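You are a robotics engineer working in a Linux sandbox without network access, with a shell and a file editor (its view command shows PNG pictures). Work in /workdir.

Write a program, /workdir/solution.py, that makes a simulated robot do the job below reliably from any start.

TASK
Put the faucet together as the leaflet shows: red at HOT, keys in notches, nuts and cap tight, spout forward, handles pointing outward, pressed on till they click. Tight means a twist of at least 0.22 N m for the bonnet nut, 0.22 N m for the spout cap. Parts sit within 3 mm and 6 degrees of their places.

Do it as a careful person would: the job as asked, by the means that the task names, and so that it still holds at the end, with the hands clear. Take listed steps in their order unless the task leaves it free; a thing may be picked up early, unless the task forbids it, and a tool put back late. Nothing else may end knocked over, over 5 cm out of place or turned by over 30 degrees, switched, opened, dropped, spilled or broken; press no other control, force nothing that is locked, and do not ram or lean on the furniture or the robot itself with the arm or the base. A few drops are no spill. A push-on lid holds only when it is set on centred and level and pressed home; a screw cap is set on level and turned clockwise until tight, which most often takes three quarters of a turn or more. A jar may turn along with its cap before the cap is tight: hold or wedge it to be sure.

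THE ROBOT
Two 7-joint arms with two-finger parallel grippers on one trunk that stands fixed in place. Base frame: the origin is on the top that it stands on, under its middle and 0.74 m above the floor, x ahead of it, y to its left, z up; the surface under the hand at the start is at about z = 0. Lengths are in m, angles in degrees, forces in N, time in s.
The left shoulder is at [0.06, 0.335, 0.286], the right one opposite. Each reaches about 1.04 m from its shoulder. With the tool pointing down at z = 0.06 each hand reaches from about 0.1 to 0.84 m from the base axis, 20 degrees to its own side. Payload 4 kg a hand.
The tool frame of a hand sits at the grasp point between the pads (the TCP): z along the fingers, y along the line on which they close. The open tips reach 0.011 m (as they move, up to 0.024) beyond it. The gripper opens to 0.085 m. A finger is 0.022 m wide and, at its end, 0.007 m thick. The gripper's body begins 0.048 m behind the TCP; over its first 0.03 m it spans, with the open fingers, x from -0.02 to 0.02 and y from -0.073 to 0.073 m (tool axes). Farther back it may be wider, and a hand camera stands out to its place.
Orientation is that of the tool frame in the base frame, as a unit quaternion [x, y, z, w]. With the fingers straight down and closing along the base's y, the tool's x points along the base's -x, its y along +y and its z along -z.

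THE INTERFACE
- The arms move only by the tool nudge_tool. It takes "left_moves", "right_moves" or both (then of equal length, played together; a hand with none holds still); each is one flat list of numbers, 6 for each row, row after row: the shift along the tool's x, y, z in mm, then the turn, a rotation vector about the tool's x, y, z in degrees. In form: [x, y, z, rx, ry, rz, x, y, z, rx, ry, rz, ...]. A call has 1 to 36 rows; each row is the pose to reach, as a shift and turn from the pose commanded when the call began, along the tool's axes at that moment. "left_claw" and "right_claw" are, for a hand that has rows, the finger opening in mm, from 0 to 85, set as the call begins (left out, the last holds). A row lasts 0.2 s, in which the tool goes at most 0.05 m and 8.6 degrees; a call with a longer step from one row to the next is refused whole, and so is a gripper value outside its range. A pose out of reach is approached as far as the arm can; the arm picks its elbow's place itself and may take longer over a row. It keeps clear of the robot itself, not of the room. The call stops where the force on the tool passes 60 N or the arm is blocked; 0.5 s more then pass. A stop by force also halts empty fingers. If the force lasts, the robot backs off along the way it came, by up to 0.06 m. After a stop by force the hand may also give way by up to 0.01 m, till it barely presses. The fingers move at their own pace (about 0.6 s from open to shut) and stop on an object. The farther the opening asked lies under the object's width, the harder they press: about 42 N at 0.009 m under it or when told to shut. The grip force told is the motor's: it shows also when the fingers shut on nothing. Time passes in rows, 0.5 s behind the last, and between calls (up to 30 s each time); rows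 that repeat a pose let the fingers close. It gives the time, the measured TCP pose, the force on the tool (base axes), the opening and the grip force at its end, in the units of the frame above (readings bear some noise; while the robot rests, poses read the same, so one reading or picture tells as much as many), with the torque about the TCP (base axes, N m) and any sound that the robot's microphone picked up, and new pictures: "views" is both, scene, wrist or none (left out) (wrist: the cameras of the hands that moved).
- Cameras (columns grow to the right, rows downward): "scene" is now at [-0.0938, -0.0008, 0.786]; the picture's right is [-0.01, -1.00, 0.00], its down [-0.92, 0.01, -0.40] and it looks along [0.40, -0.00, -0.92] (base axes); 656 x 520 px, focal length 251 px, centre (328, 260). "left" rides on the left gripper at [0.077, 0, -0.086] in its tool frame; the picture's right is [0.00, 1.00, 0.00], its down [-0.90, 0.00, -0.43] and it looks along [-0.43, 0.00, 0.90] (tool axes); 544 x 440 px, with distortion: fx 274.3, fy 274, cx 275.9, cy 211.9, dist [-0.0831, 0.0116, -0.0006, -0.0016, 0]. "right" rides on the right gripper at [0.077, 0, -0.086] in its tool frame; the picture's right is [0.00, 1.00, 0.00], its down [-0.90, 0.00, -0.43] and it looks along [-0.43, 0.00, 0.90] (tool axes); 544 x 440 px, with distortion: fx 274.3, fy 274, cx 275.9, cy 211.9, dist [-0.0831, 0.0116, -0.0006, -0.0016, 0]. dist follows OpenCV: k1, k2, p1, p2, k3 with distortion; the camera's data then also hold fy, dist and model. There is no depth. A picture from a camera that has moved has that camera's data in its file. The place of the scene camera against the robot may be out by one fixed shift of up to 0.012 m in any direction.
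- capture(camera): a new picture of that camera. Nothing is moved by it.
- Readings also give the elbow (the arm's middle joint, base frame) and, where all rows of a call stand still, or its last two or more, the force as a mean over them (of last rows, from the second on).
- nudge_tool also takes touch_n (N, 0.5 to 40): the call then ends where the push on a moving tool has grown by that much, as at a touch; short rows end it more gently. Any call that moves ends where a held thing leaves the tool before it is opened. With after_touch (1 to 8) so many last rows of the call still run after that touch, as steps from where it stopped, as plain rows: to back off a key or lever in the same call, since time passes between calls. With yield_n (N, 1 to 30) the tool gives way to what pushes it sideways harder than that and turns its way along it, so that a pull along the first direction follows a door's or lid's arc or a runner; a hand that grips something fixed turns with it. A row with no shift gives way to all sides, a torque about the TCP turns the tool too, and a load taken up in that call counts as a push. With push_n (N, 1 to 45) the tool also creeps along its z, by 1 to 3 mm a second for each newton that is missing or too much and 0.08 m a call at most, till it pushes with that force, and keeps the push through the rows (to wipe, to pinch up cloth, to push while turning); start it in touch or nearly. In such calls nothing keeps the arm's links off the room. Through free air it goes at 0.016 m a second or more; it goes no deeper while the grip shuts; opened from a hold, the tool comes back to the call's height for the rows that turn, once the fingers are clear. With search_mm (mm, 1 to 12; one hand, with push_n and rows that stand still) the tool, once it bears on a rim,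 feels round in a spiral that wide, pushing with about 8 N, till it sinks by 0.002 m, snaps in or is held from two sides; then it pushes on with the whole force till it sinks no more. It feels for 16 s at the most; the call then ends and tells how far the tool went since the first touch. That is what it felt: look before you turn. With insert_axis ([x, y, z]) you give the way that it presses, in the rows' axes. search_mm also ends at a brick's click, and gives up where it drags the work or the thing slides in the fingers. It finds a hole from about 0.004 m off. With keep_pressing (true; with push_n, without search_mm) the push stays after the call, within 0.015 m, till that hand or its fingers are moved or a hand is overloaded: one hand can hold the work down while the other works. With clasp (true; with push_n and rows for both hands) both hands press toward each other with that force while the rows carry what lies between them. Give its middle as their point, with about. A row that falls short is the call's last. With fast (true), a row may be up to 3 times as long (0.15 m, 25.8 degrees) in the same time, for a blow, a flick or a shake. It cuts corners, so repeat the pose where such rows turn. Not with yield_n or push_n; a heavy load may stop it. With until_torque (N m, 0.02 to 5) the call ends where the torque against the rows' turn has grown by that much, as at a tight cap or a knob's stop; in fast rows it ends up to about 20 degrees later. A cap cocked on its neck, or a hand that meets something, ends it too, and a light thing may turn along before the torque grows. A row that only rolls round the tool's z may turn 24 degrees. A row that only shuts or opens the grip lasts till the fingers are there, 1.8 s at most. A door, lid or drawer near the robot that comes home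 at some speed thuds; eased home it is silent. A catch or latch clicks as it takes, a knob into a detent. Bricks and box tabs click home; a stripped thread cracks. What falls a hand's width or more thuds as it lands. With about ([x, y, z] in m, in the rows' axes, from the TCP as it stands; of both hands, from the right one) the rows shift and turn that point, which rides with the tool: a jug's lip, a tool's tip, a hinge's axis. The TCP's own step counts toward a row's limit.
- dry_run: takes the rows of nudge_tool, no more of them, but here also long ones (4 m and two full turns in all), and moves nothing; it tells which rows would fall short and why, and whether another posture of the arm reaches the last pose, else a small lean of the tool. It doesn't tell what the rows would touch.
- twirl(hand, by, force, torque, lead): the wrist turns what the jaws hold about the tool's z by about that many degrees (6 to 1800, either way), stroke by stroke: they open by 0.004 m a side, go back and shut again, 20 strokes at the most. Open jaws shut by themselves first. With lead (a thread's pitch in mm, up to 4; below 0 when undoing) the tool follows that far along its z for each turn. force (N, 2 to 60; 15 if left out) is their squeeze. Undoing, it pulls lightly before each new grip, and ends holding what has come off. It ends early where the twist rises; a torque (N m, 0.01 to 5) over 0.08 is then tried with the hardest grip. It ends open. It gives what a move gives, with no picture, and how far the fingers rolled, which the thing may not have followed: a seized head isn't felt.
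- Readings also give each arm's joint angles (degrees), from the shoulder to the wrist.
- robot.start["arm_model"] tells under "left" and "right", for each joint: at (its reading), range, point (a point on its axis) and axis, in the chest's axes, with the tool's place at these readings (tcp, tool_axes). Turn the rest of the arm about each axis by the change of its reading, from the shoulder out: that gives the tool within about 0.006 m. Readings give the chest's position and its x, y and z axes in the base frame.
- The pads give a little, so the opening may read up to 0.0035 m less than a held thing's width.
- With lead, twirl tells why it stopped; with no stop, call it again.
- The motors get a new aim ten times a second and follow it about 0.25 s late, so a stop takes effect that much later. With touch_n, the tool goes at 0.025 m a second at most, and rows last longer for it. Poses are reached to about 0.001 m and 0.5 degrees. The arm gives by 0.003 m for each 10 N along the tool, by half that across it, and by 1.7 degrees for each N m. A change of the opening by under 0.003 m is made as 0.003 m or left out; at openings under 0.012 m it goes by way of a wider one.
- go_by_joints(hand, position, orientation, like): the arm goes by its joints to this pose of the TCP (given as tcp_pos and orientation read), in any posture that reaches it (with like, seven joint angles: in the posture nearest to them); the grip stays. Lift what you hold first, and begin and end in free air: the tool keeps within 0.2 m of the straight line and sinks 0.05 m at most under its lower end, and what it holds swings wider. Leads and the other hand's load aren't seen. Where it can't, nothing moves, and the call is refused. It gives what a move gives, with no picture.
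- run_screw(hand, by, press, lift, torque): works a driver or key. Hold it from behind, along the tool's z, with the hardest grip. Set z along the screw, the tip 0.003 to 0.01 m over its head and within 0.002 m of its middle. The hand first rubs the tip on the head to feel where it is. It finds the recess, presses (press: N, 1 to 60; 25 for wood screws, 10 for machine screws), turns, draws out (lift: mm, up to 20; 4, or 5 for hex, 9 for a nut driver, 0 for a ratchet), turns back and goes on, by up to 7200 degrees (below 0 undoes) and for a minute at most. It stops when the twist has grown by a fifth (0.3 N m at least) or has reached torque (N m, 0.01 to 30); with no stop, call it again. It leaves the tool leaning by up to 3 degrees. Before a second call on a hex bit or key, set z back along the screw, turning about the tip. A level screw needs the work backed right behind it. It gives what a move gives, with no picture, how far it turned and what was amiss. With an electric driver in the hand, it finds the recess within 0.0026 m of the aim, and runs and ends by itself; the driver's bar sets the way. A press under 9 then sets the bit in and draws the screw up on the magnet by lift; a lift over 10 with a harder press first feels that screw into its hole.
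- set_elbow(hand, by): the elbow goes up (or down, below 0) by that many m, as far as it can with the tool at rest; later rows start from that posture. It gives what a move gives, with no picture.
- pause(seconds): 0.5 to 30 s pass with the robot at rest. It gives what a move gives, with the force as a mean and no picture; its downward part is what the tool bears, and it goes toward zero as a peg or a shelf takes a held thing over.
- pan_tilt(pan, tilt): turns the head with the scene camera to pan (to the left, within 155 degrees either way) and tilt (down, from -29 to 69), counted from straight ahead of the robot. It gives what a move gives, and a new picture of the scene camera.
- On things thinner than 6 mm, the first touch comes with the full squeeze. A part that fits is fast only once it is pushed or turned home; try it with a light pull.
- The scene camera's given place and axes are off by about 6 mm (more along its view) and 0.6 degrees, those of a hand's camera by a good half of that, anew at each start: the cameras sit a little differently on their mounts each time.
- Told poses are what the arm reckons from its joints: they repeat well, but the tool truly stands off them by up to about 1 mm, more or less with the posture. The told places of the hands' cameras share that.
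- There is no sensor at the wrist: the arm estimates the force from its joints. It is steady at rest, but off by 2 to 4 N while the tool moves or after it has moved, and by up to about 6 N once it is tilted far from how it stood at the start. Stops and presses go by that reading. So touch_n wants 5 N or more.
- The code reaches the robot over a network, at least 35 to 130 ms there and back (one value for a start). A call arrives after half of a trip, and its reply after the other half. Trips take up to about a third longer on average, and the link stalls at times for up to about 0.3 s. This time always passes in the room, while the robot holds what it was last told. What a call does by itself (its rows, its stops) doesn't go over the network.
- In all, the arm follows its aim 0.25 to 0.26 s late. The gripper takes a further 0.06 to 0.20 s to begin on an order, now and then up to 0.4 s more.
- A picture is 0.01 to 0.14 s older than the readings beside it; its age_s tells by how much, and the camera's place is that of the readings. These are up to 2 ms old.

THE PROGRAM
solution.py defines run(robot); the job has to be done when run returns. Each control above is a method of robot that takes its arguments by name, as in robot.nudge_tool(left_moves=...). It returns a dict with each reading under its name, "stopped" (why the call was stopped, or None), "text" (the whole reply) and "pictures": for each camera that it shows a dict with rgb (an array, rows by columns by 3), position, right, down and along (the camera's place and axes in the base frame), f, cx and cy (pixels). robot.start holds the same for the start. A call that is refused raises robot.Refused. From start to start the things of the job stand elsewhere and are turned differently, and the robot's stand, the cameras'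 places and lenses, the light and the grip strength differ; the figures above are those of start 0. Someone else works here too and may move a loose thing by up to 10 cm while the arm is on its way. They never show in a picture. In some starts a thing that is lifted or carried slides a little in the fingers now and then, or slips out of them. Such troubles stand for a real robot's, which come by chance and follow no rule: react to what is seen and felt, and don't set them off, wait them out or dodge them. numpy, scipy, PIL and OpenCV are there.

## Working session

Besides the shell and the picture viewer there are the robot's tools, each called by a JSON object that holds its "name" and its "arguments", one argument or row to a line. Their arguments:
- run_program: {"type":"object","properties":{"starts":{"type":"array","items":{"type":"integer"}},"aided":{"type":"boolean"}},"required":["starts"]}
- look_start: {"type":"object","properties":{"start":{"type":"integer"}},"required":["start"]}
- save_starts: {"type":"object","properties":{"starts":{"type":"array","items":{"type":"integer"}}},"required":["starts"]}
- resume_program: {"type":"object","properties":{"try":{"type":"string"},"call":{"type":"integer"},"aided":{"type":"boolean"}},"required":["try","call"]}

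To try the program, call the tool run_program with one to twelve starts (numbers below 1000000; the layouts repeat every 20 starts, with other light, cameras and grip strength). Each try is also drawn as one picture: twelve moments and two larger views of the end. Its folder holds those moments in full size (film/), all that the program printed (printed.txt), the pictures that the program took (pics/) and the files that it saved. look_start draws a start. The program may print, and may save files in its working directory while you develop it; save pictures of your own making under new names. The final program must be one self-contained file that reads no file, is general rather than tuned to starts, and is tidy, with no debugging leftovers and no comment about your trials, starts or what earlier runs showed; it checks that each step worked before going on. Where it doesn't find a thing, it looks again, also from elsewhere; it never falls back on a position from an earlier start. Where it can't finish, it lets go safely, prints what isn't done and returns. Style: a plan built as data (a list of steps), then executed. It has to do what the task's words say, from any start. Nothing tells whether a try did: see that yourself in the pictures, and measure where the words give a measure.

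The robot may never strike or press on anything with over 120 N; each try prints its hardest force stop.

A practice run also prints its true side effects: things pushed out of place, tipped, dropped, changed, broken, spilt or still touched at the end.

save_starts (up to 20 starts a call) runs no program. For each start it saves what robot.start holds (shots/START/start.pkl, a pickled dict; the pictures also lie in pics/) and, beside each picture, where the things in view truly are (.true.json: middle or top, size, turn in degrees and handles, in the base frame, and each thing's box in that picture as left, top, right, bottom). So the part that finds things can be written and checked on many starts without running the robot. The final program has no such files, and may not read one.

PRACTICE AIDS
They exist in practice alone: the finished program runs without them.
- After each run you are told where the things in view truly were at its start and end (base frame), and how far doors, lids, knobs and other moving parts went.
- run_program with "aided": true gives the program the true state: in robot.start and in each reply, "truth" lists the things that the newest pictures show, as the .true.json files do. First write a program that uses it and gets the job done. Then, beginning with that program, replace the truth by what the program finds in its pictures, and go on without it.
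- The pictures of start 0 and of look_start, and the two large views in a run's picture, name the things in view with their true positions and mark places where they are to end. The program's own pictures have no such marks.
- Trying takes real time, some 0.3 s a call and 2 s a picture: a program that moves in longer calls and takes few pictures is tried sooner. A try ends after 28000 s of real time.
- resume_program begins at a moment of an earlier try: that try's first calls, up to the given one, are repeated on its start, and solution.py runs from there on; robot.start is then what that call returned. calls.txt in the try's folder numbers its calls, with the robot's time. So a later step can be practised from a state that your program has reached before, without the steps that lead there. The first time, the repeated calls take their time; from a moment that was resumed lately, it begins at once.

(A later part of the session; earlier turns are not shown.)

{"name": "run_program", "arguments": {
  "starts": [0,3,4,6,9,12,14,16],
  "aided": true
}}

```text
start 0: the program ran to its end; ended at 534 s after 214 calls; force stops 0; side effects: none; picture: runs/016_start0/film.png
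truly, at the start (base frame, m): red cartridge middle [0.168, -0.235, 0.031], turned -60.0 degrees; blue cartridge middle [0.193, 0.121, 0.04], turned -6.0 degrees; bearing ring middle [0.17, -0.031, 0.013], turned 165.0 degrees; spout middle [0.261, 0.301, 0.032], turned 79.0 degrees; bonnet nut middle [0.377, 0.074, 0.021], turned -170.0 degrees; hot handle middle [0.366, 0.14, 0.026], turned 0.0 degrees; bonnet nut middle [0.323, 0.065, 0.021], turned 90.0 degrees; cold handle middle [0.1, 0.167, 0.013], turned -92.0 degrees; spout cap middle [0.262, 0.047, 0.026], turned -21.0 degrees; leaflet middle [0.544, 0.08, 0.133], turned -90.0 degrees; faucet body middle [0.35, -0.26, 0.071], turned -90.0 degrees; faucet parts board middle [0.285, 0.1, 0.031], turned -90.0 degrees
truly, at the end (base frame, m): red cartridge middle [0.351, -0.161, 0.103], turned -90.0 degrees; blue cartridge middle [0.351, -0.359, 0.103], turned 89.0 degrees; diverter valve middle [0.085, -0.003, 0.02], turned 70.0 degrees; bearing ring middle [0.17, -0.031, 0.013], turned 165.0 degrees; spout middle [0.261, 0.301, 0.032], turned 79.0 degrees; bonnet nut middle [0.377, 0.074, 0.021], turned -170.0 degrees; hot handle middle [0.366, 0.14, 0.026], turned 0.0 degrees; bonnet nut middle [0.199, -0.147, 0.02], turned 120.0 degrees; cold handle middle [0.1, 0.167, 0.013], turned -92.0 degrees; spout cap middle [0.262, 0.047, 0.026], turned -21.0 degrees
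bonnet nut tight at HOT: the right arm was stopped: stopped (right hand): the held thing left the tool; the commanded pose is now the measured one
bonnet nut tight at HOT: the bonnet nut is not where it was
bonnet nut tight at HOT: the bonnet nut is not where it was
bonnet nut tight at HOT: no free way for the left arm
bonnet nut tight at HOT: no free way for the left arm
bonnet nut tight at HOT: no free way for the left arm
bonnet nut tight at HOT: no free way for the left arm
Not done: bonnet nut tight at HOT; bonnet nut tight at COLD; diverter into the post; bearing ring over the post; spout over the post; spout cap tight; spout forward; red handle clicked on at HOT, outward; blue handle clicked on at COLD, outward

start 3: the program ran to its end; ended at 546 s after 178 calls; force stops 0; side effects: none; picture: runs/016_start3/film.png
truly, at the start (base frame, m): red cartridge middle [0.222, 0.103, 0.04], turned 105.0 degrees; blue cartridge middle [0.426, 0.021, 0.019], turned 176.0 degrees; diverter valve middle [0.294, 0.136, 0.029], turned -65.0 degrees; bearing ring middle [0.131, 0.105, 0.004], turned -32.0 degrees; spout middle [0.34, 0.396, 0.036], turned 30.0 degrees; bonnet nut middle [0.436, 0.178, 0.021], turned 56.0 degrees; hot handle middle [0.431, 0.252, 0.026], turned -23.0 degrees; bonnet nut middle [0.348, 0.145, 0.021], turned -73.0 degrees; cold handle middle [0.28, 0.24, 0.026], turned 0.0 degrees; spout cap middle [0.226, 0.161, 0.026], turned 102.0 degrees; faucet body middle [0.4, -0.16, 0.071], turned -90.0 degrees; leaflet middle [0.594, 0.18, 0.133], turned -90.0 degrees; faucet parts board middle [0.335, 0.2, 0.031], turned -90.0 degrees
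truly, at the end (base frame, m): red cartridge middle [0.4, -0.06, 0.103], turned -91.0 degrees; blue cartridge middle [0.432, 0.021, 0.019], turned 176.0 degrees; diverter valve middle [0.293, 0.136, 0.029], turned -65.0 degrees; bearing ring middle [0.131, 0.105, 0.004], turned -32.0 degrees; spout middle [0.34, 0.396, 0.036], turned 30.0 degrees; bonnet nut middle [0.435, 0.178, 0.021], turned 56.0 degrees; hot handle middle [0.431, 0.252, 0.026], turned -23.0 degrees; bonnet nut middle [0.347, 0.145, 0.021], turned -73.0 degrees; cold handle middle [0.28, 0.24, 0.026], turned 0.0 degrees; spout cap middle [0.225, 0.161, 0.026], turned 102.0 degrees
blue cartridge into COLD, key in the notch: the left hand met something on its way to the blue cartridge
blue cartridge into COLD, key in the notch: the left hand met something on its way to the blue cartridge
blue cartridge into COLD, key in the notch: the fingers missed the blue cartridge
blue cartridge into COLD, key in the notch: the left hand met something on its way to the blue cartridge
blue cartridge into COLD, key in the notch: the left hand met something on its way to the blue cartridge
blue cartridge into COLD, key in the notch: the left hand met something on its way to the blue cartridge
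blue cartridge into COLD, key in the notch: the right hand met something on its way to the blue cartridge
Not done: blue cartridge into COLD, key in the notch; bonnet nut tight at HOT; bonnet nut tight at COLD; diverter into the post; bearing ring over the post; spout over the post; spout cap tight; spout forward; red handle clicked on at HOT, outward; blue handle clicked on at COLD, outward

start 4: the program ran to its end; ended at 1044 s after 380 calls; force stops 0; side effects: none; picture: runs/016_start4/film.png
truly, at the start (base frame, m): red cartridge middle [0.355, 0.063, 0.04], turned 82.0 degrees; blue cartridge middle [0.275, 0.337, 0.031], turned -54.0 degrees; diverter valve middle [0.385, 0.343, 0.02], turned -117.0 degrees; bearing ring middle [0.181, -0.004, 0.012], turned 83.0 degrees; spout middle [0.306, 0.265, 0.059], turned -90.0 degrees; bonnet nut middle [0.399, 0.115, 0.021], turned 90.0 degrees; hot handle middle [0.366, 0.19, 0.026], turned 0.0 degrees; bonnet nut middle [0.307, 0.129, 0.021], turned -138.0 degrees; cold handle middle [0.015, 0.14, 0.017], turned 64.0 degrees; spout cap middle [0.213, 0.084, 0.026], turned 19.0 degrees; leaflet middle [0.544, 0.13, 0.133], turned -90.0 degrees; faucet parts board middle [0.285, 0.15, 0.031], turned -90.0 degrees; faucet body middle [0.35, -0.21, 0.071], turned -90.0 degrees
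truly, at the end (base frame, m): spout middle [0.26, -0.209, 0.13], turned -91.0 degrees; bonnet nut middle [0.348, -0.109, 0.1], turned 53.0 degrees; hot handle middle [0.348, -0.082, 0.13], turned -90.0 degrees; bonnet nut middle [0.348, -0.312, 0.1], turned -159.0 degrees; cold handle middle [0.349, -0.338, 0.13], turned 91.0 degrees; spout cap middle [0.348, -0.21, 0.147], turned -23.0 degrees
The faucet is put together.

start 6: the program ran to its end; ended at 1257 s after 438 calls; force stops 0; side effects: none; picture: runs/016_start6/film.png
truly, at the start (base frame, m): red cartridge middle [0.521, 0.329, 0.031], turned -127.0 degrees; blue cartridge middle [0.456, 0.029, 0.04], turned -179.0 degrees; diverter valve middle [0.344, 0.27, 0.029], turned 32.0 degrees; bearing ring middle [0.145, 0.096, 0.004], turned 16.0 degrees; spout middle [0.496, 0.211, 0.059], turned -137.0 degrees; bonnet nut middle [0.361, 0.031, 0.021], turned 38.0 degrees; hot handle middle [0.483, 0.116, 0.026], turned -47.0 degrees; bonnet nut middle [0.398, 0.096, 0.021], turned 43.0 degrees; cold handle middle [0.389, 0.216, 0.026], turned -47.0 degrees; spout cap middle [0.278, 0.098, 0.026], turned -31.0 degrees; leaflet middle [0.582, -0.045, 0.133], turned -135.0 degrees; faucet parts board middle [0.398, 0.148, 0.031], turned -137.0 degrees; faucet body middle [0.205, -0.149, 0.071], turned -135.0 degrees
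truly, at the end (base frame, m): bearing ring middle [0.205, -0.149, 0.076], turned 45.0 degrees; spout middle [0.143, -0.086, 0.13], turned -136.0 degrees; bonnet nut middle [0.277, -0.077, 0.1], turned -13.0 degrees; hot handle middle [0.296, -0.057, 0.13], turned -135.0 degrees; bonnet nut middle [0.133, -0.22, 0.1], turned -20.0 degrees; cold handle middle [0.114, -0.24, 0.13], turned 45.0 degrees; spout cap middle [0.205, -0.149, 0.147], turned -6.0 degrees
red cartridge into HOT, key in the notch: the red cartridge does not go on
red handle clicked on at HOT, outward: the red handle is not where it was
The faucet is put together.

start 9: the program ran to its end; ended at 1225 s after 417 calls; force stops 0; side effects: none; picture: runs/016_start9/film.png
truly, at the start (base frame, m): red cartridge middle [0.333, -0.035, 0.012], turned 2.0 degrees; blue cartridge middle [0.362, 0.048, 0.04], turned -140.0 degrees; diverter valve middle [0.125, -0.06, 0.02], turned -86.0 degrees; bearing ring middle [0.25, 0.126, 0.013], turned 146.0 degrees; spout middle [0.337, 0.269, 0.059], turned -88.0 degrees; bonnet nut middle [0.418, 0.119, 0.021], turned -121.0 degrees; hot handle middle [0.399, 0.196, 0.026], turned 2.0 degrees; bonnet nut middle [0.339, 0.143, 0.021], turned 98.0 degrees; cold handle middle [0.263, 0.192, 0.026], turned 2.0 degrees; spout cap middle [0.268, 0.054, 0.026], turned 62.0 degrees; leaflet middle [0.587, 0.062, 0.133], turned -88.0 degrees; faucet parts board middle [0.319, 0.154, 0.031], turned -88.0 degrees; faucet body middle [0.4, -0.21, 0.071], turned -90.0 degrees
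truly, at the end (base frame, m): red cartridge middle [0.401, -0.111, 0.103], turned -92.0 degrees; bearing ring middle [0.401, -0.21, 0.076], turned 50.0 degrees; spout middle [0.312, -0.208, 0.13], turned -92.0 degrees; bonnet nut middle [0.4, -0.109, 0.1], turned -131.0 degrees; hot handle middle [0.4, -0.082, 0.13], turned -89.0 degrees; bonnet nut middle [0.401, -0.312, 0.1], turned -68.0 degrees; cold handle middle [0.401, -0.339, 0.13], turned 90.0 degrees; spout cap middle [0.4, -0.21, 0.147], turned 45.0 degrees
red cartridge into HOT, key in the notch: the left arm was stopped: stopped (left hand): the held thing left the tool; the commanded pose is now the measured one
bonnet nut tight at HOT: the right arm was stopped: stopped (right hand): the held thing left the tool; the commanded pose is now the measured one
The faucet is put together.

start 12: the program ran to its end; ended at 1642 s after 720 calls; force stops 0; side effects: none; picture: runs/016_start12/film.png
truly, at the start (base frame, m): red cartridge middle [0.301, 0.072, 0.04], turned 120.0 degrees; blue cartridge middle [0.462, 0.021, 0.04], turned -52.0 degrees; bearing ring middle [0.256, -0.127, 0.004], turned 132.0 degrees; spout middle [0.356, 0.265, 0.059], turned -90.0 degrees; bonnet nut middle [0.448, 0.083, 0.021], turned 41.0 degrees; hot handle middle [0.416, 0.19, 0.026], turned 0.0 degrees; bonnet nut middle [0.326, 0.171, 0.021], turned 65.0 degrees; cold handle middle [0.197, 0.224, 0.026], turned -63.0 degrees; spout cap middle [0.233, 0.105, 0.026], turned -105.0 degrees; faucet body middle [0.4, -0.21, 0.071], turned -90.0 degrees; leaflet middle [0.594, 0.13, 0.133], turned -90.0 degrees; faucet parts board middle [0.335, 0.15, 0.031], turned -90.0 degrees
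truly, at the end (base frame, m): blue cartridge middle [0.401, -0.31, 0.103], turned 87.0 degrees; bearing ring middle [0.401, -0.21, 0.076], turned -168.0 degrees; spout middle [0.312, -0.21, 0.13], turned -90.0 degrees; bonnet nut middle [0.4, -0.108, 0.1], turned 3.0 degrees; hot handle middle [0.4, -0.082, 0.13], turned -90.0 degrees; bonnet nut middle [0.4, -0.311, 0.1], turned 17.0 degrees; cold handle middle [0.4, -0.339, 0.13], turned 89.0 degrees; spout cap middle [0.4, -0.21, 0.147], turned -87.0 degrees
blue cartridge into COLD, key in the notch: the faucet body has moved
blue cartridge into COLD, key in the notch: the blue cartridge does not go on
red handle clicked on at HOT, outward: the red handle does not go on
blue handle clicked on at COLD, outward: the blue handle did not come along
blue handle clicked on at COLD, outward: the right arm was stopped: stopped (right hand): the held thing left the tool; the commanded pose is now the measured one
blue handle clicked on at COLD, outward: the right arm was stopped: stopped (right hand): the held thing left the tool; the commanded pose is now the measured one
The faucet is put together.

start 14: the program ran to its end; ended at 1302 s after 459 calls; force stops 0; side effects: none; picture: runs/016_start14/film.png
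truly, at the start (base frame, m): red cartridge middle [0.213, -0.001, 0.04], turned -93.0 degrees; blue cartridge middle [0.28, 0.315, 0.031], turned -160.0 degrees; diverter valve middle [0.125, -0.112, 0.02], turned 58.0 degrees; bearing ring middle [0.131, 0.125, 0.011], turned -81.0 degrees; spout middle [0.307, 0.246, 0.059], turned -92.0 degrees; bonnet nut middle [0.395, 0.093, 0.021], turned 88.0 degrees; hot handle middle [0.364, 0.169, 0.026], turned -2.0 degrees; bonnet nut middle [0.319, 0.095, 0.021], turned 88.0 degrees; cold handle middle [0.105, 0.2, 0.013], turned -27.0 degrees; spout cap middle [0.24, 0.115, 0.026], turned 65.0 degrees; leaflet middle [0.544, 0.13, 0.133], turned -90.0 degrees; faucet body middle [0.35, -0.21, 0.071], turned -90.0 degrees; faucet parts board middle [0.282, 0.132, 0.031], turned -92.0 degrees
truly, at the end (base frame, m): spout middle [0.262, -0.209, 0.13], turned -91.0 degrees; bonnet nut middle [0.35, -0.109, 0.1], turned 65.0 degrees; hot handle middle [0.35, -0.082, 0.13], turned -90.0 degrees; bonnet nut middle [0.35, -0.312, 0.1], turned -9.0 degrees; cold handle middle [0.35, -0.338, 0.13], turned 91.0 degrees; spout cap middle [0.35, -0.21, 0.147], turned 75.0 degrees
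blue cartridge into COLD, key in the notch: the right arm was stopped: stopped (right hand): the held thing left the tool; the commanded pose is now the measured one
blue cartridge into COLD, key in the notch: the right arm was stopped: stopped (right hand): the held thing left the tool; the commanded pose is now the measured one
bonnet nut tight at HOT: the fingers missed the bonnet nut
red handle clicked on at HOT, outward: the right arm was stopped: stopped (right hand): the held thing left the tool; the commanded pose is now the measured one
The faucet is put together.

start 16: the program ran to its end; ended at 2353 s after 728 calls; force stops 0; side effects: none; picture: runs/016_start16/film.png
truly, at the start (base frame, m): red cartridge middle [0.227, 0.474, 0.031], turned 19.0 degrees; blue cartridge middle [0.517, 0.253, 0.04], turned -6.0 degrees; diverter valve middle [0.583, 0.392, 0.029], turned 75.0 degrees; bearing ring middle [0.65, 0.561, 0.004], turned 18.0 degrees; spout middle [0.651, 0.43, 0.059], turned -135.0 degrees; bonnet nut middle [0.611, 0.259, 0.021], turned 45.0 degrees; hot handle middle [0.641, 0.335, 0.026], turned -45.0 degrees; bonnet nut middle [0.448, 0.268, 0.021], turned 49.0 degrees; cold handle middle [0.519, 0.479, 0.026], turned -35.0 degrees; spout cap middle [0.484, 0.339, 0.026], turned 134.0 degrees; faucet body middle [0.346, 0.064, 0.071], turned -135.0 degrees; faucet parts board middle [0.555, 0.364, 0.031], turned -135.0 degrees; leaflet middle [0.728, 0.164, 0.133], turned -134.0 degrees
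truly, at the end (base frame, m): blue cartridge middle [0.276, -0.006, 0.103], turned 48.0 degrees; spout middle [0.285, 0.127, 0.13], turned -136.0 degrees; bonnet nut middle [0.274, -0.008, 0.1], turned -5.0 degrees; hot handle middle [0.437, 0.155, 0.13], turned -133.0 degrees; bonnet nut middle [0.418, 0.135, 0.1], turned -22.0 degrees; cold handle middle [0.512, 0.437, 0.051], turned 105.0 degrees; spout cap middle [0.346, 0.064, 0.147], turned 90.0 degrees
red cartridge into HOT, key in the notch: the red cartridge does not go on
red cartridge into HOT, key in the notch: the red cartridge does not go on
blue handle clicked on at COLD, outward: the left arm was stopped: stopped (left hand): the held thing left the tool; the commanded pose is now the measured one
blue handle clicked on at COLD, outward: the blue handle is not in sight
blue handle clicked on at COLD, outward: the blue handle is not in sight
blue handle clicked on at COLD, outward: the blue handle is not in sight
blue handle clicked on at COLD, outward: the blue handle is not in sight
blue handle clicked on at COLD, outward: the blue handle is not in sight
blue handle clicked on at COLD, outward: the blue handle is not in sight
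Not done: blue handle clicked on at COLD, outward
```

```bash
cd /workdir; sort -k2 -n /tmp/mem.log | tail -3; for s in 0 3 4 6 9 12 14 16; do tail -1 runs/016_start$s/trace.txt; done; cut -c1-190 runs/016_start0/trace.txt | sed -n 18,200p
```

```text
12:27:54 2784 1200 4.85 4.48 2.19 6/166 14244
12:27:39 2785 1198 5.73 4.63 2.19 2/166 14238
12:27:24 2786 1197 7.18 4.83 2.22 4/167 14232
 533.5 #214 END wall 1035 cpu 146 {'go_by_joints': [93.0, 480.0, 415.0], 'pan_tilt': [7.0, 16.0, 8.0], 'capture': [60.0, 94.0, 0.0], 'nudge_tool': [54.0, 158.0, 111.0]}
 546.4 #178 END wall 1067 cpu 184 {'go_by_joints': [75.0, 412.0, 390.0], 'pan_tilt': [7.0, 16.0, 8.0], 'capture': [50.0, 80.0, 0.0], 'nudge_tool': [46.0, 221.0, 148.0]}
1043.7 #380 END wall 2059 cpu 119 {'go_by_joints': [115.0, 567.0, 456.0], 'pan_tilt': [1.0, 2.0, 1.0], 'capture': [101.0, 146.0, 0.0], 'nudge_tool': [157.0, 483.0, 304.0], 'twirl': [6.0, 628.0, 283.0]}
1257.2 #438 END wall 2347 cpu 140 {'go_by_joints': [145.0, 690.0, 567.0], 'pan_tilt': [3.0, 8.0, 3.0], 'capture': [108.0, 165.0, 0.0], 'nudge_tool': [176.0, 552.0, 354.0], 'twirl': [6.0, 695.0, 333.0]}
1225.2 #417 END wall 2322 cpu 170 {'go_by_joints': [142.0, 722.0, 592.0], 'pan_tilt': [3.0, 6.0, 3.0], 'capture': [105.0, 161.0, 0.0], 'nudge_tool': [161.0, 492.0, 335.0], 'twirl': [6.0, 625.0, 295.0]}
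1642.3 #720 END wall 3161 cpu 214 {'go_by_joints': [171.0, 814.0, 682.0], 'pan_tilt': [7.0, 16.0, 8.0], 'capture': [190.0, 279.0, 0.0], 'nudge_tool': [346.0, 1092.0, 667.0], 'twirl': [6.0, 612.0, 285.0]}
1302.2 #459 END wall 2437 cpu 167 {'go_by_joints': [149.0, 788.0, 625.0], 'pan_tilt': [5.0, 12.0, 5.0], 'capture': [116.0, 168.0, 0.0], 'nudge_tool': [183.0, 543.0, 372.0], 'twirl': [6.0, 635.0, 299.0]}
2353.2 #728 END wall 4252 cpu 772 {'go_by_joints': [277.0, 1793.0, 1644.0], 'pan_tilt': [9.0, 20.0, 9.0], 'capture': [220.0, 292.0, 0.0], 'nudge_tool': [216.0, 648.0, 418.0], 'twirl': [6.0, 635.0, 282.0]}
 209.7 #70   socket [-1.4 -0.   0. ] 0.77 err[-1.3  0.4  0.3] tilt 0/0 yaw 0.7
 214.2 #72     nudge_tool stopped in row 11 (right hand): touch   [1.3, -0.2, 1.6]
 214.2 #72   lowered 0.3
 225.5 #79   inspect blue cartridge v24 v25 0.72 at [ 350.4 -361.2   71.8] tilt 0  err[-0.6 -2.3 -1. ] tilt 0/0 yaw 0.9
 225.5 #79 BONNET NUT TIGHT AT HOT [wall 533 cpu 87 rss 374]
 234.9 #84   inspect bonnet nut v26 v27 0.74 at [323.2  64.7   8.8] tilt 0  err[ 0.2 -0.3 -0.2] tilt 0/0
 234.9 #84   move right final cost 3.3 lean 0>0 open 62
 245.3 #87   confirm v28 0.78 err[-1.5  1.  -0.1] tilt 0/0
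 250.8 #90   closed 39.3/38.5
 255.9 #93     go_by_joints stopped (right hand): the held thing left the tool; the commanded pose  
 255.9 #93 SETBACK the right arm was stopped: stopped (right hand): the held thing left the tool; the commanded pose is now the measured one
 274.9 #102   found; missing [] 1 views
 282.9 #106 SETBACK the bonnet nut is not where it was
 301.3 #113   found; missing [] 1 views
 312.6 #118 SETBACK the bonnet nut is not where it was
 329.2 #124   found; missing [] 1 views
 339.2 #128   inspect bonnet nut v42 v43 0.68 at [369.1 -68.3  27.4] tilt 152  err[ 3.3  3.8 -0.2] tilt 152/165
 339.2 #128   move left to [ 210.4 -144.    19.7] tilt 90 cost 7.2 lean 17>45 open 62
 356.2 #134   confirm v44 0.41 err[ 1.7  2.8 -0.2] tilt 152/165
 361.6 #137   closed 39.5/38.5
 378.4 #142   grip v45 0.49 z 40.8 moved [ -6.2   0.3   6.2   0.  -11.5  -0. ] err[-2.2 -0.4 -7.6] tilt 102/103
 395.9 #151   inspect bonnet nut v46 v47 0.58 at [ 205.9 -140.1   19.8] tilt 90  err[-1.8  0.7  0.8] tilt 90/90
 395.9 #151   move left to [ 200. -150.    0.] tilt 0 cost 11.3 lean 52>45 open 46
 399.5 #152 SETBACK no free way for the left arm
 417.8 #160   found; missing [] 1 views
 425.7 #165   inspect bonnet nut v51 v52 0.57 at [ 205.9 -139.9   19.2] tilt 90  err[-1.8  0.8  0.2] tilt 90/90
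 425.7 #165   move left to [ 210.4 -144.    19.7] tilt 90 cost 4.5 lean 0>0 open 62
 437.1 #168   confirm v53 0.73 err[-1.6  0.4  0.2] tilt 90/90
 442.8 #171   closed 38.5/38.5
 446.2 #174   grip v54 0.63 z 50.0 moved [ 0.2 -0.3 -0.3  0.   0.5  0. ] err[-0.7  0.6 -0.1] tilt 90/90
 466.1 #183   inspect bonnet nut v55 v56 0.57 at [ 207.8 -139.3   20.2] tilt 90  err[-1.7  1.8  0.2] tilt 90/90
 466.1 #183   move left to [ 200. -150.    0.] tilt 0 cost 8.7 lean 47>45 open 62
 469.1 #184 SETBACK no free way for the left arm
 487.6 #192   found; missing [] 1 views
 495.5 #197   inspect bonnet nut v60 v61 0.59 at [ 207.7 -139.3   19.8] tilt 90  err[-1.8  1.9 -0.2] tilt 90/90
 495.5 #197   move left to [ 200. -150.    0.] tilt 0 cost 8.7 lean 47>45 open 62
 499.2 #198 SETBACK no free way for the left arm
 517.2 #206   found; missing [] 1 views
 525.1 #211   inspect bonnet nut v65 v66 0.60 at [ 207.9 -139.5   20.2] tilt 90  err[-1.6  1.7  0.2] tilt 90/90
 525.1 #211   move left to [ 200. -150.    0.] tilt 0 cost 8.7 lean 47>45 open 62
 528.3 #212 SETBACK no free way for the left arm
 528.3 #212 HANDS CLEAR [wall 1029 cpu 146 rss 374]
 533.5 #214 END wall 1035 cpu 146 {'go_by_joints': [93.0, 480.0, 415.0], 'pan_tilt': [7.0, 16.0, 8.0], 'capture': [60.0, 94.0, 0.0], 'nudge_tool': [54.0, 158.0, 111.0]}
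```

View /workdir/runs/016_start0/film.png

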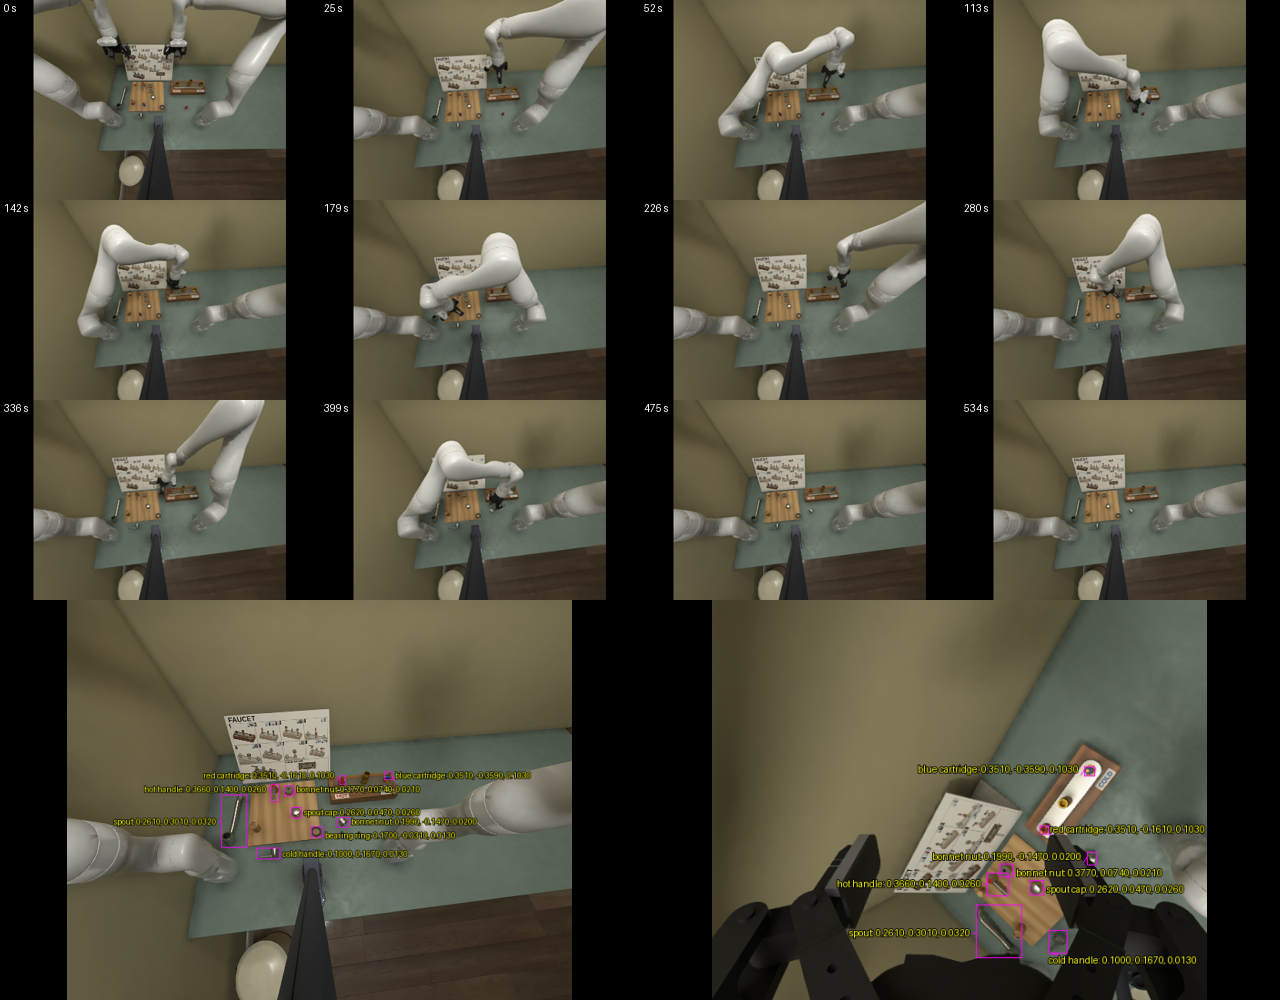

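```bash
cd /workdir; cut -c1-170 runs/016_start3/trace.txt | sed -n 12,200p; echo; grep -h -B4 -A1 "left the tool" runs/01[3456]_*/trace.txt | grep -v SETBACK | cut -c1-110 | grep -v inspect | grep -v confirm
```

```text
 179.2 #55   inspect red cartridge v16 v17 0.65 at [400.1 -57.3  70.3] tilt 0  err[ 0.1  2.7 -2.6] tilt 0/0 yaw -2.1
 179.2 #55 BLUE CARTRIDGE INTO COLD, KEY IN THE NOTCH [wall 464 cpu 91 rss 384]
 185.3 #59   inspect blue cartridge v18 v19 0.66 at [428.4  48.6   7.4] tilt 71  err[ 2.2 -0.9 -1.6] tilt 71/71 yaw -22.6
 185.3 #59   move left to [256.1 -44.9   9.7] tilt 90 cost 6.3 lean 11>20 open 44
 211.2 #63   confirm v20 0.77 err[ 3.5 -0.1 -1.7] tilt 71/71 yaw -22.4
 217.0 #66 SETBACK the left hand met something on its way to the blue cartridge
 232.5 #73   found; missing [] 1 views
 245.3 #77   inspect blue cartridge v24 v25 0.66 at [429.6  49.1   7.6] tilt 71  err[ 3.5 -0.4 -1.5] tilt 71/71 yaw -33.3
 245.3 #77   move left to [256.1 -44.9   9.7] tilt 90 cost 5.8 lean 8>20 open 44
 267.3 #80   confirm v26 0.75 err[ 3.7 -0.1 -1.5] tilt 71/71 yaw -32.5
 271.9 #82     nudge_tool stopped in row 12 (left hand): touchc   [-1.6, -0.7, 1.5]
 273.6 #83 SETBACK the left hand met something on its way to the blue cartridge
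 291.2 #91   found; missing [] 1 views
 303.8 #95   inspect blue cartridge v30 v31 0.66 at [429.3  49.    7.8] tilt 71  err[ 3.2 -0.4 -1.3] tilt 71/71 yaw -28.8
 303.8 #95   move left to [256.1 -44.9   9.7] tilt 90 cost 5.7 lean 3>20 open 44
 324.6 #98   confirm v32 0.77 err[ 3.6  0.2 -1.3] tilt 71/71 yaw -28.8
 333.3 #103 SETBACK the fingers missed the blue cartridge
 350.6 #110   found; missing [] 1 views
 363.6 #114   inspect blue cartridge v36 v37 0.67 at [434.9  49.3   7.3] tilt 71  err[ 2.9 -0.2 -1.7] tilt 71/71 yaw -29.1
 363.6 #114   move left to [256.1 -44.9   9.7] tilt 90 cost 6.0 lean 19>0 open 44
 384.1 #117   confirm v38 0.72 err[ 2.7 -0.8 -1.8] tilt 71/71 yaw -29.0
 388.6 #119     nudge_tool stopped in row 12 (left hand): touchc   [-0.7, -0.1, 0.7]
 390.4 #120 SETBACK the left hand met something on its way to the blue cartridge
 408.1 #128   found; missing [] 1 views
 420.9 #132   inspect blue cartridge v42 v43 0.66 at [435.   49.    7.4] tilt 71  err[ 2.9 -0.4 -1.5] tilt 71/71 yaw -29.1
 420.9 #132   move left to [256.1 -44.9   9.7] tilt 90 cost 6.0 lean 20>0 open 44
 436.4 #135   confirm v44 0.77 err[ 2.4 -0.4 -1.6] tilt 71/71 yaw -29.0
 440.9 #137     nudge_tool stopped in row 12 (left hand): touchc   [-2.2, 0.7, 2.6]
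 442.8 #138 SETBACK the left hand met something on its way to the blue cartridge
 460.1 #146   found; missing [] 1 views
 467.9 #150   inspect blue cartridge v48 v49 0.65 at [434.6  49.4   7. ] tilt 71  err[ 2.5 -0.1 -2.1] tilt 71/71 yaw -22.2
 467.9 #150   move left to [214.9 -33.9   9.7] tilt 90 cost 6.7 lean 10>20 open 44
 479.6 #153   confirm v50 0.81 err[ 2.2 -0.  -2.1] tilt 71/71 yaw -22.2
 484.2 #155     nudge_tool stopped in row 12 (left hand): touchc   [-0.5, 0.3, 1.0]
 485.9 #156 SETBACK the left hand met something on its way to the blue cartridge
 502.1 #163   found; missing [] 1 views
 509.8 #167   inspect blue cartridge v54 v55 0.66 at [434.8  48.8   7.7] tilt 71  err[ 2.6 -0.7 -1.3] tilt 71/71 yaw -35.3
 509.8 #167   move right to [256.1 -44.9   9.7] tilt 90 cost 5.9 lean 20>0 open 44
 534.7 #173   confirm v56 0.78 err[ 1.9  0.  -1.4] tilt 71/71 yaw -35.2
 539.1 #175     nudge_tool stopped in row 12 (right hand): touch   [-0.6, -1.4, 2.1]
 540.9 #176 SETBACK the right hand met something on its way to the blue cartridge
 540.9 #176 HANDS CLEAR [wall 1061 cpu 184 rss 384]
 546.4 #178 END wall 1067 cpu 184 {'go_by_joints': [75.0, 412.0, 390.0], 'pan_tilt': [7.0, 16.0, 8.0], 'capture': [50.0, 80.0, 0.0], 'nudge_tool': [46.0, 221.0, 148.0]}

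 994.7 #340   move right final cost 3.5 lean 0>0 open 37
1014.4 #349   closed 12.7/12.7
1020.5 #351     go_by_joints stopped (right hand): the held thing left the tool; the commanded pose thud 
1034.6 #358   found; missing [] 3 views
1042.7 #362   move right final cost 3.3 lean 0>0 open 37
1062.3 #371   closed 12.7/12.7
1068.9 #374     go_by_joints stopped (right hand): the held thing left the tool; the commanded pose thud 
1083.4 #381   found; missing [] 3 views
--
 937.6 #263   move right final cost 3.1 lean 0>0 open 37
 958.9 #269   closed 13.0/12.7
 963.3 #271     go_by_joints stopped (right hand): the held thing left the tool; the commanded pose  
 978.1 #278   found; missing [] 3 views
--
 234.9 #84   move right final cost 3.3 lean 0>0 open 62
 250.8 #90   closed 39.3/38.5
 255.9 #93     go_by_joints stopped (right hand): the held thing left the tool; the commanded pose  
 274.9 #102   found; missing [] 1 views
--
1435.9 #617   move right final cost 3.6 lean 1>0 open 37
1450.9 #624   closed 13.2/12.7
1452.9 #625     nudge_tool stopped in row 7 (right hand): the held thing left the tool; the comma   [2.1, -1.0
--
1480.4 #639   move right final cost 3.7 lean 0>0 open 37
1495.8 #646   closed 12.8/12.7
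1500.6 #648     go_by_joints stopped (right hand): the held thing left the tool; the commanded pose  
1520.1 #657   found; missing [] 1 views
1528.1 #661   move right final cost 3.3 lean 0>0 open 37
1540.1 #667   closed 13.2/12.7
1544.7 #669     go_by_joints stopped (right hand): the held thing left the tool; the commanded pose  
1563.0 #677   found; missing [] 1 views
--
 158.9 #52   move right final cost 3.7 lean 0>0 open 34
 182.1 #61   closed 10.0/10.0
 190.2 #65     go_by_joints stopped (right hand): the held thing left the tool; the commanded pose thud 
 206.9 #73   found; missing [] 1 views
 223.6 #77   move right to [ 500. -180.    0.] tilt 0 cost 7.6 lean 46>45 open 34
 242.4 #83   closed 10.0/10.0
 255.2 #85     go_by_joints stopped (right hand): the held thing left the tool; the commanded pose  
 272.3 #93   found; missing [] 1 views
--
1108.3 #359   move right final cost 3.1 lean 0>0 open 37
1127.3 #365   closed 12.7/12.7
1132.0 #368     go_by_joints stopped (right hand): the held thing left the tool; the commanded pose  
1147.4 #375   found; missing [] 1 views
--
1195.8 #470   move left final cost 3.7 lean 0>0 open 37
1207.7 #476   closed 13.2/12.7
1212.3 #478     go_by_joints stopped (left hand): the held thing left the tool; the commanded pose   
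1371.0 #520   found; missing ['blue handle'] 1 views
--
 236.3 #78   move left final cost 3.4 lean 0>0 open 34
 255.5 #86   closed 10.1/10.0
 261.8 #88     go_by_joints stopped (left hand): the held thing left the tool; the commanded pose   
 282.6 #97   found; missing [] 1 views
--
 405.2 #152   move right final cost 3.2 lean 0>0 open 62
 421.1 #158   closed 38.3/38.5
 424.4 #160     go_by_joints stopped (right hand): the held thing left the tool; the commanded pose  
 441.3 #167   found; missing [] 1 views
```

```bash
cd /workdir; cut -c1-150 runs/016_start6/trace.txt | sed 's/nudge_tool stopped in/ /' | awk '/RED CART/,/BLUE CART/' | cut -c1-130 | head -90
```

```text
  69.8 #27 RED CARTRIDGE INTO HOT, KEY IN THE NOTCH [wall 219 cpu 56 rss 366]
 108.7 #32   inspect red cartridge v11 v12 0.76 at [522.5 333.1  -0.1] tilt 0  err[ 1.5  4.1 -0.9] tilt 0/0 yaw -0.1
 108.7 #32   move left final cost 3.3 lean 0>0 open 34
 126.5 #36   confirm v13 0.80 err[ 0.2  2.3 -1. ] tilt 0/0 yaw -0.1
 131.7 #39   closed 10.0/10.0
 138.7 #43   grip v14 0.47 z 115.4 moved [-0.7  0.9  0.1 -0.2 -0.5 -0. ] err[ 1.1  2.2 -1.5] tilt 1/0 yaw -0.2
 138.7 #43   socket [-0.6  0.1  0. ] 0.77 err[-0.6  1.8 -1.8] tilt 0/0 yaw -0.1
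 143.4 #45       row 12 (left hand): touchc   [0.0, 2.6, 2.3]
 143.4 #45   lowered 1.5
 153.4 #52   inspect red cartridge v15 v16 0.68 at [277.1 -74.7  69.6] tilt 0  err[ 1.2  3.3 -3.3] tilt 0/0 yaw -97.2
 153.4 #52   move left final cost 3.6 lean 0>0 open 34
 164.2 #55   confirm v17 0.67 err[ 1.2  2.9 -3.3] tilt 0/0 yaw -97.2
 169.4 #58   closed 10.0/10.0
 177.7 #61   grip v18 0.45 z 115.7 moved [-1.7  0.  -0.2 -0.1 -0.2  0. ] err[-1.3  3.1 -3.2] tilt 0/0 yaw -96.9
 177.7 #61   socket [-0.7 -0.2  0. ] 0.77 err[-0.6  1.5 -1.8] tilt 0/0 yaw -0.1
 181.8 #63       row 11 (left hand): touchc   [-0.4, 1.5, 2.7]
 181.8 #63   lowered 6.5
 183.4 #65   grip v19 0.46 z 116.1 moved [-0.  -0.2 -0.   0.1  0.1  0. ] err[-1.7  2.5 -2.8] tilt 0/0 yaw -96.9
 183.4 #65   socket [-0.5 -0.2  0. ] 0.78 err[-0.5  1.5 -1.8] tilt 0/0 yaw -0.1
 187.7 #67       row 11 (left hand): touchc   [0.9, 1.8, 0.6]
 187.7 #67   lowered 6.7
 189.3 #69   grip v20 0.47 z 115.6 moved [-0.   0.4 -0.   0.   0.1 -0. ] err[-1.7  3.4 -3.3] tilt 0/0 yaw -96.3
 189.3 #69   socket [-0.6 -0.2  0. ] 0.75 err[-0.5  1.5 -1.8] tilt 0/0 yaw -0.1
 192.9 #71       row 7 (left hand): touchch   [0.9, 1.6, 0.7]
 192.9 #71   lowered 23.2
 194.1 #73   grip v21 0.47 z 115.6 moved [ 0.2  0.3  0.   0.  -0.  -0. ] err[-2.   2.7 -3.3] tilt 0/0 yaw -96.8
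 194.1 #73   socket [-0.6 -0.2  0. ] 0.78 err[-0.6  1.5 -1.8] tilt 0/0 yaw -0.1
 197.3 #75       row 6 (left hand): touchch   [-0.4, 1.9, 1.6]
 197.3 #75   lowered 23.6
 198.5 #77   grip v22 0.49 z 115.4 moved [ 0.1 -0.4  0.   0.  -0.   0. ] err[-1.7  2.6 -3.4] tilt 1/1 yaw -96.3
 198.5 #77   socket [-0.7 -0.5  0. ] 0.78 err[-0.6  1.2 -1.8] tilt 0/0 yaw -0.1
 202.8 #79       row 11 (left hand): touchc   [1.1, 4.6, 0.3]
 202.8 #79   lowered 6.7
 204.3 #81   grip v23 0.49 z 115.7 moved [-0.1  0.2 -0.  -0.  -0.  -0. ] err[-1.9  3.5 -3.1] tilt 0/0 yaw -96.4
 204.3 #81   socket [-0.4 -0.4  0. ] 0.77 err[-0.4  1.4 -1.8] tilt 0/0 yaw -0.1
 207.8 #83       row 6 (left hand): touchch   [1.0, 3.6, 1.5]
 207.8 #83   lowered 23.9
 209.0 #85   grip v24 0.48 z 115.2 moved [-0.1 -0.6 -0.  -0.  -0.   0. ] err[-1.9  2.9 -2.7] tilt 0/0 yaw -97.0
 209.0 #85   socket [-0.4 -0.2  0. ] 0.74 err[-0.3  1.5 -1.8] tilt 0/0 yaw -0.1
 213.7 #87       row 12 (left hand): touchc   [-0.3, 2.9, 1.3]
 213.7 #87   lowered 6.5
 215.3 #89   grip v25 0.44 z 115.4 moved [-0.2  0.5  0.   0.  -0.2 -0. ] err[-1.8  2.7 -3.4] tilt 0/0 yaw -97.0
 215.3 #89   socket [-0.6 -0.1  0. ] 0.76 err[-0.6  1.7 -1.8] tilt 0/0 yaw -0.1
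 220.0 #91       row 11 (left hand): touchc   [1.4, 1.3, -0.1]
 220.0 #91   lowered 7.0
 221.6 #93   grip v26 0.46 z 115.4 moved [ 0.1  0.1 -0.  -0.   0.  -0. ] err[-1.9  3.5 -3.4] tilt 0/0 yaw -97.2
 221.6 #93   socket [-0.8 -0.1  0. ] 0.78 err[-0.7  1.7 -1.8] tilt 0/0 yaw -0.1
 226.3 #95       row 11 (left hand): touchc   [0.9, 2.8, 1.5]
 226.3 #95   lowered 7.0
 227.9 #97   grip v27 0.46 z 115.3 moved [ 0.1 -0.3  0.  -0.   0.   0. ] err[-2.6  2.7 -3.5] tilt 0/0 yaw -96.3
 227.9 #97   socket [-0.7 -0.3  0. ] 0.76 err[-0.6  1.5 -1.8] tilt 0/0 yaw -0.1
 232.9 #99       row 12 (left hand): touchc   [-0.2, 1.8, 2.7]
 232.9 #99   lowered 6.8
 234.5 #100 SETBACK the red cartridge does not go on
 239.2 #104   grip v28 0.57 z 29.9 moved [ 0.3  0.7 -0.   0.1  0.1 -0. ] err[ 0.2  4.  -2.9] tilt 0/0 yaw -97.0
 263.5 #116   found; missing [] 1 views
 272.4 #120   inspect red cartridge v32 v33 0.77 at [140.    0.1  -0.1] tilt 0  err[-0.   4.1 -1. ] tilt 0/0 yaw -5.4
 272.4 #120   move left final cost 3.5 lean 0>0 open 34
 287.9 #123   confirm v34 0.84 err[ 0.7  2.6 -1. ] tilt 0/0 yaw -5.4
 293.1 #126   closed 10.0/10.0
 300.2 #130   grip v35 0.47 z 114.4 moved [-1.2  0.2  0.  -0.2 -0.4 -0. ] err[ 1.2  2.7 -1.4] tilt 1/0 yaw -5.1
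 300.2 #130   socket [-0.4  0.   0. ] 0.64 err[-0.4  1.8 -1.8] tilt 0/0 yaw -0.1
 304.9 #132       row 11 (left hand): touchc   [-0.1, 2.5, -0.2]
 304.9 #132   lowered 1.3
 314.2 #139   inspect red cartridge v36 v37 0.64 at [276.6 -74.3  70.2] tilt 0  err[ 1.6  3.7 -2.7] tilt 0/0 yaw 2.3
 314.2 #139 BLUE CARTRIDGE INTO COLD, KEY IN THE NOTCH [wall 649 cpu 84 rss 366]
```

```bash
cd /workdir; cut -c1-150 runs/016_start16/trace.txt | sed 's/nudge_tool stopped in/ /' | awk '/RED CART/,/BLUE CART/' | grep -v "touch\|socket" | cut -c1-130 | head -90
```

```text
  93.2 #27 RED CARTRIDGE INTO HOT, KEY IN THE NOTCH [wall 251 cpu 50 rss 329]
 106.4 #31   inspect red cartridge v12 v13 0.75 at [226.4 473.2  -0.3] tilt 0  err[-0.6 -0.8 -1.2] tilt 0/0 yaw 3.0
 106.4 #31   move left final cost 5.2 lean 20>20 open 34
 113.3 #34   confirm v14 0.85 err[-3.6 -0.7 -1. ] tilt 0/0 yaw 3.0
 118.4 #37   closed 10.0/10.0
 126.6 #42   grip v15 0.53 z 119.3 moved [-0.8  1.  -0.2 -0.1  0.2  0. ] err[ 3.4  3.1 -0.6] tilt 0/0 yaw 2.9
 131.2 #44   lowered -0.8
 147.8 #55   inspect red cartridge v16 v17 v18 v19 0.73 at [417.9 136.5  73.1] tilt 0  err[2.  2.5 0.3] tilt 0/0 yaw 172.2
 147.8 #55   move left final cost 3.7 lean 0>0 open 34
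 159.5 #58   confirm v20 0.79 err[1.3 1.3 0.3] tilt 0/0 yaw 172.2
 164.6 #61   closed 10.0/10.0
 176.4 #64   grip v21 0.57 z 119.6 moved [-0.9  0.4 -0.1 -0.1 -0.  -0. ] err[-0.1 -0.4  0.7] tilt 0/0 yaw 172.2
 180.4 #66   lowered 7.2
 182.0 #68   grip v22 0.56 z 119.0 moved [-0.1  0.3  0.  -0.1 -0.1 -0. ] err[-0.4 -0.4  1.1] tilt 0/0 yaw 172.7
 186.1 #70   lowered 6.9
 187.6 #72   grip v23 0.57 z 118.6 moved [ 0.   0.1  0.   0.1 -0.1  0. ] err[ 0.1 -0.4  0.7] tilt 0/0 yaw 171.8
 192.2 #74   lowered 6.9
 193.9 #76   grip v24 0.56 z 119.2 moved [ 0.1 -0.   0.1  0.  -0.5  0. ] err[-0.7 -0.5  0.4] tilt 0/1 yaw 172.3
 198.3 #78   lowered 7.0
 199.8 #80   grip v25 0.55 z 118.5 moved [-0.5 -0.1 -0.   0.  -0.2  0. ] err[ 0.2 -0.2  0.7] tilt 0/0 yaw 171.9
 204.4 #82   lowered 6.9
 205.9 #84   grip v26 0.56 z 118.3 moved [-0.   0.  -0.   0.   0.1  0. ] err[0.1 0.2 0.4] tilt 0/1 yaw 172.0
 210.5 #86   lowered 7.0
 212.0 #88   grip v27 0.56 z 118.3 moved [-0.3 -0.   0.   0.  -0.1  0. ] err[ 0.4 -0.3  0.4] tilt 0/1 yaw 171.9
 216.8 #90   lowered 7.0
 218.3 #91 SETBACK the red cartridge does not go on
 222.4 #95   grip v28 0.62 z 30.3 moved [-0.   0.1  0.   0.  -0.2  0. ] err[-0.2  0.2  0.5] tilt 1/2 yaw 172.3
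 259.8 #111   found; missing [] 1 views
 271.2 #116   inspect red cartridge v34 v35 0.77 at [469.2 -29.4   0.2] tilt 0  err[-1.8  0.6 -0.6] tilt 0/0 yaw -0.4
 271.2 #116   move left final cost 3.5 lean 0>0 open 34
 288.5 #120   confirm v36 0.76 err[-2.3 -1.6 -0.5] tilt 0/0 yaw -0.4
 293.6 #123   closed 10.0/10.0
 306.8 #127   grip v37 0.51 z 119.2 moved [-1.9 -0.2 -0.2  0.1 -0.1  0. ] err[1.9 3.6 0.3] tilt 0/0 yaw -0.1
 311.4 #129   lowered -0.9
 327.1 #140   inspect red cartridge v38 v39 v40 v41 0.72 at [418.3 136.   72.9] tilt 0  err[1.3 3.1 0.1] tilt 0/0 yaw -79.4
 327.1 #140   move right final cost 3.6 lean 0>0 open 34
 342.1 #144   confirm v42 0.70 err[0.6 2.5 0.1] tilt 0/0 yaw -79.4
 347.2 #147   closed 10.0/10.0
 354.5 #150   grip v43 0.56 z 118.6 moved [-1.2  0.1  0.   0.2 -0.5  0. ] err[-1.8  1.5 -0.3] tilt 0/0 yaw -79.3
 358.6 #152   lowered 8.5
 360.2 #154   grip v44 0.54 z 116.8 moved [-0.1  0.1  0.  -0.  -0.1 -0. ] err[-2.4  1.3 -0.1] tilt 0/0 yaw -79.0
 364.6 #156   lowered 8.5
 366.1 #158   grip v45 0.55 z 116.7 moved [ 0.1  0.3  0.  -0.  -0.   0. ] err[-2.9  0.9 -0.2] tilt 0/0 yaw -79.4
 370.5 #160   lowered 8.2
 372.1 #162   grip v46 0.52 z 117.0 moved [-0.2 -0.1 -0.  -0.   0.1 -0. ] err[-1.9  1.5  0.2] tilt 0/1 yaw -74.7
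 376.6 #164   lowered 8.5
 378.1 #166   grip v47 0.54 z 116.5 moved [-0.1 -0.1 -0.  -0.  -0.  -0. ] err[-1.8  1.5 -0.3] tilt 0/1 yaw -74.0
 382.6 #168   lowered 8.3
 384.1 #170   grip v48 0.52 z 117.3 moved [ 0.3  0.1  0.  -0.   0.1 -0. ] err[-2.   2.1  0.5] tilt 0/0 yaw -74.0
 388.7 #172   lowered 8.2
 390.2 #174   grip v49 0.53 z 117.1 moved [-0.3  0.  -0.1  0.1 -0.1  0. ] err[-1.9  1.2  0.2] tilt 0/1 yaw -74.4
 395.1 #176   lowered 8.3
 396.7 #177 SETBACK the red cartridge does not go on
 401.2 #181   grip v50 0.59 z 29.5 moved [ 0.5 -0.   0.1 -0.1 -0.  -0. ] err[-1.9  1.8 -0.4] tilt 1/0 yaw -73.8
 425.4 #191   found; missing [] 1 views
 433.1 #195   inspect red cartridge v54 v55 0.77 at [471.3 -28.    0.6] tilt 0  err[-0.7  3.  -0.3] tilt 0/0 yaw -0.6
 433.1 #195   move left final cost 3.2 lean 0>0 open 34
 439.4 #198   confirm v56 0.84 err[-0.3  3.2 -0.3] tilt 0/0 yaw -0.6
 444.5 #201   closed 10.0/10.0
 451.9 #205   grip v57 0.57 z 119.4 moved [-0.1  0.1 -0.1  0.1  0.2 -1.5] err[ 3.2  2.7 -0.5] tilt 0/0 yaw 0.9
 456.2 #207   lowered -0.9
 464.2 #214   inspect red cartridge v58 v59 0.68 at [418.7 135.8  73.1] tilt 0  err[2.7 1.8 0.3] tilt 0/0 yaw -0.8
 464.2 #214 BLUE CARTRIDGE INTO COLD, KEY IN THE NOTCH [wall 912 cpu 103 rss 329]
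```

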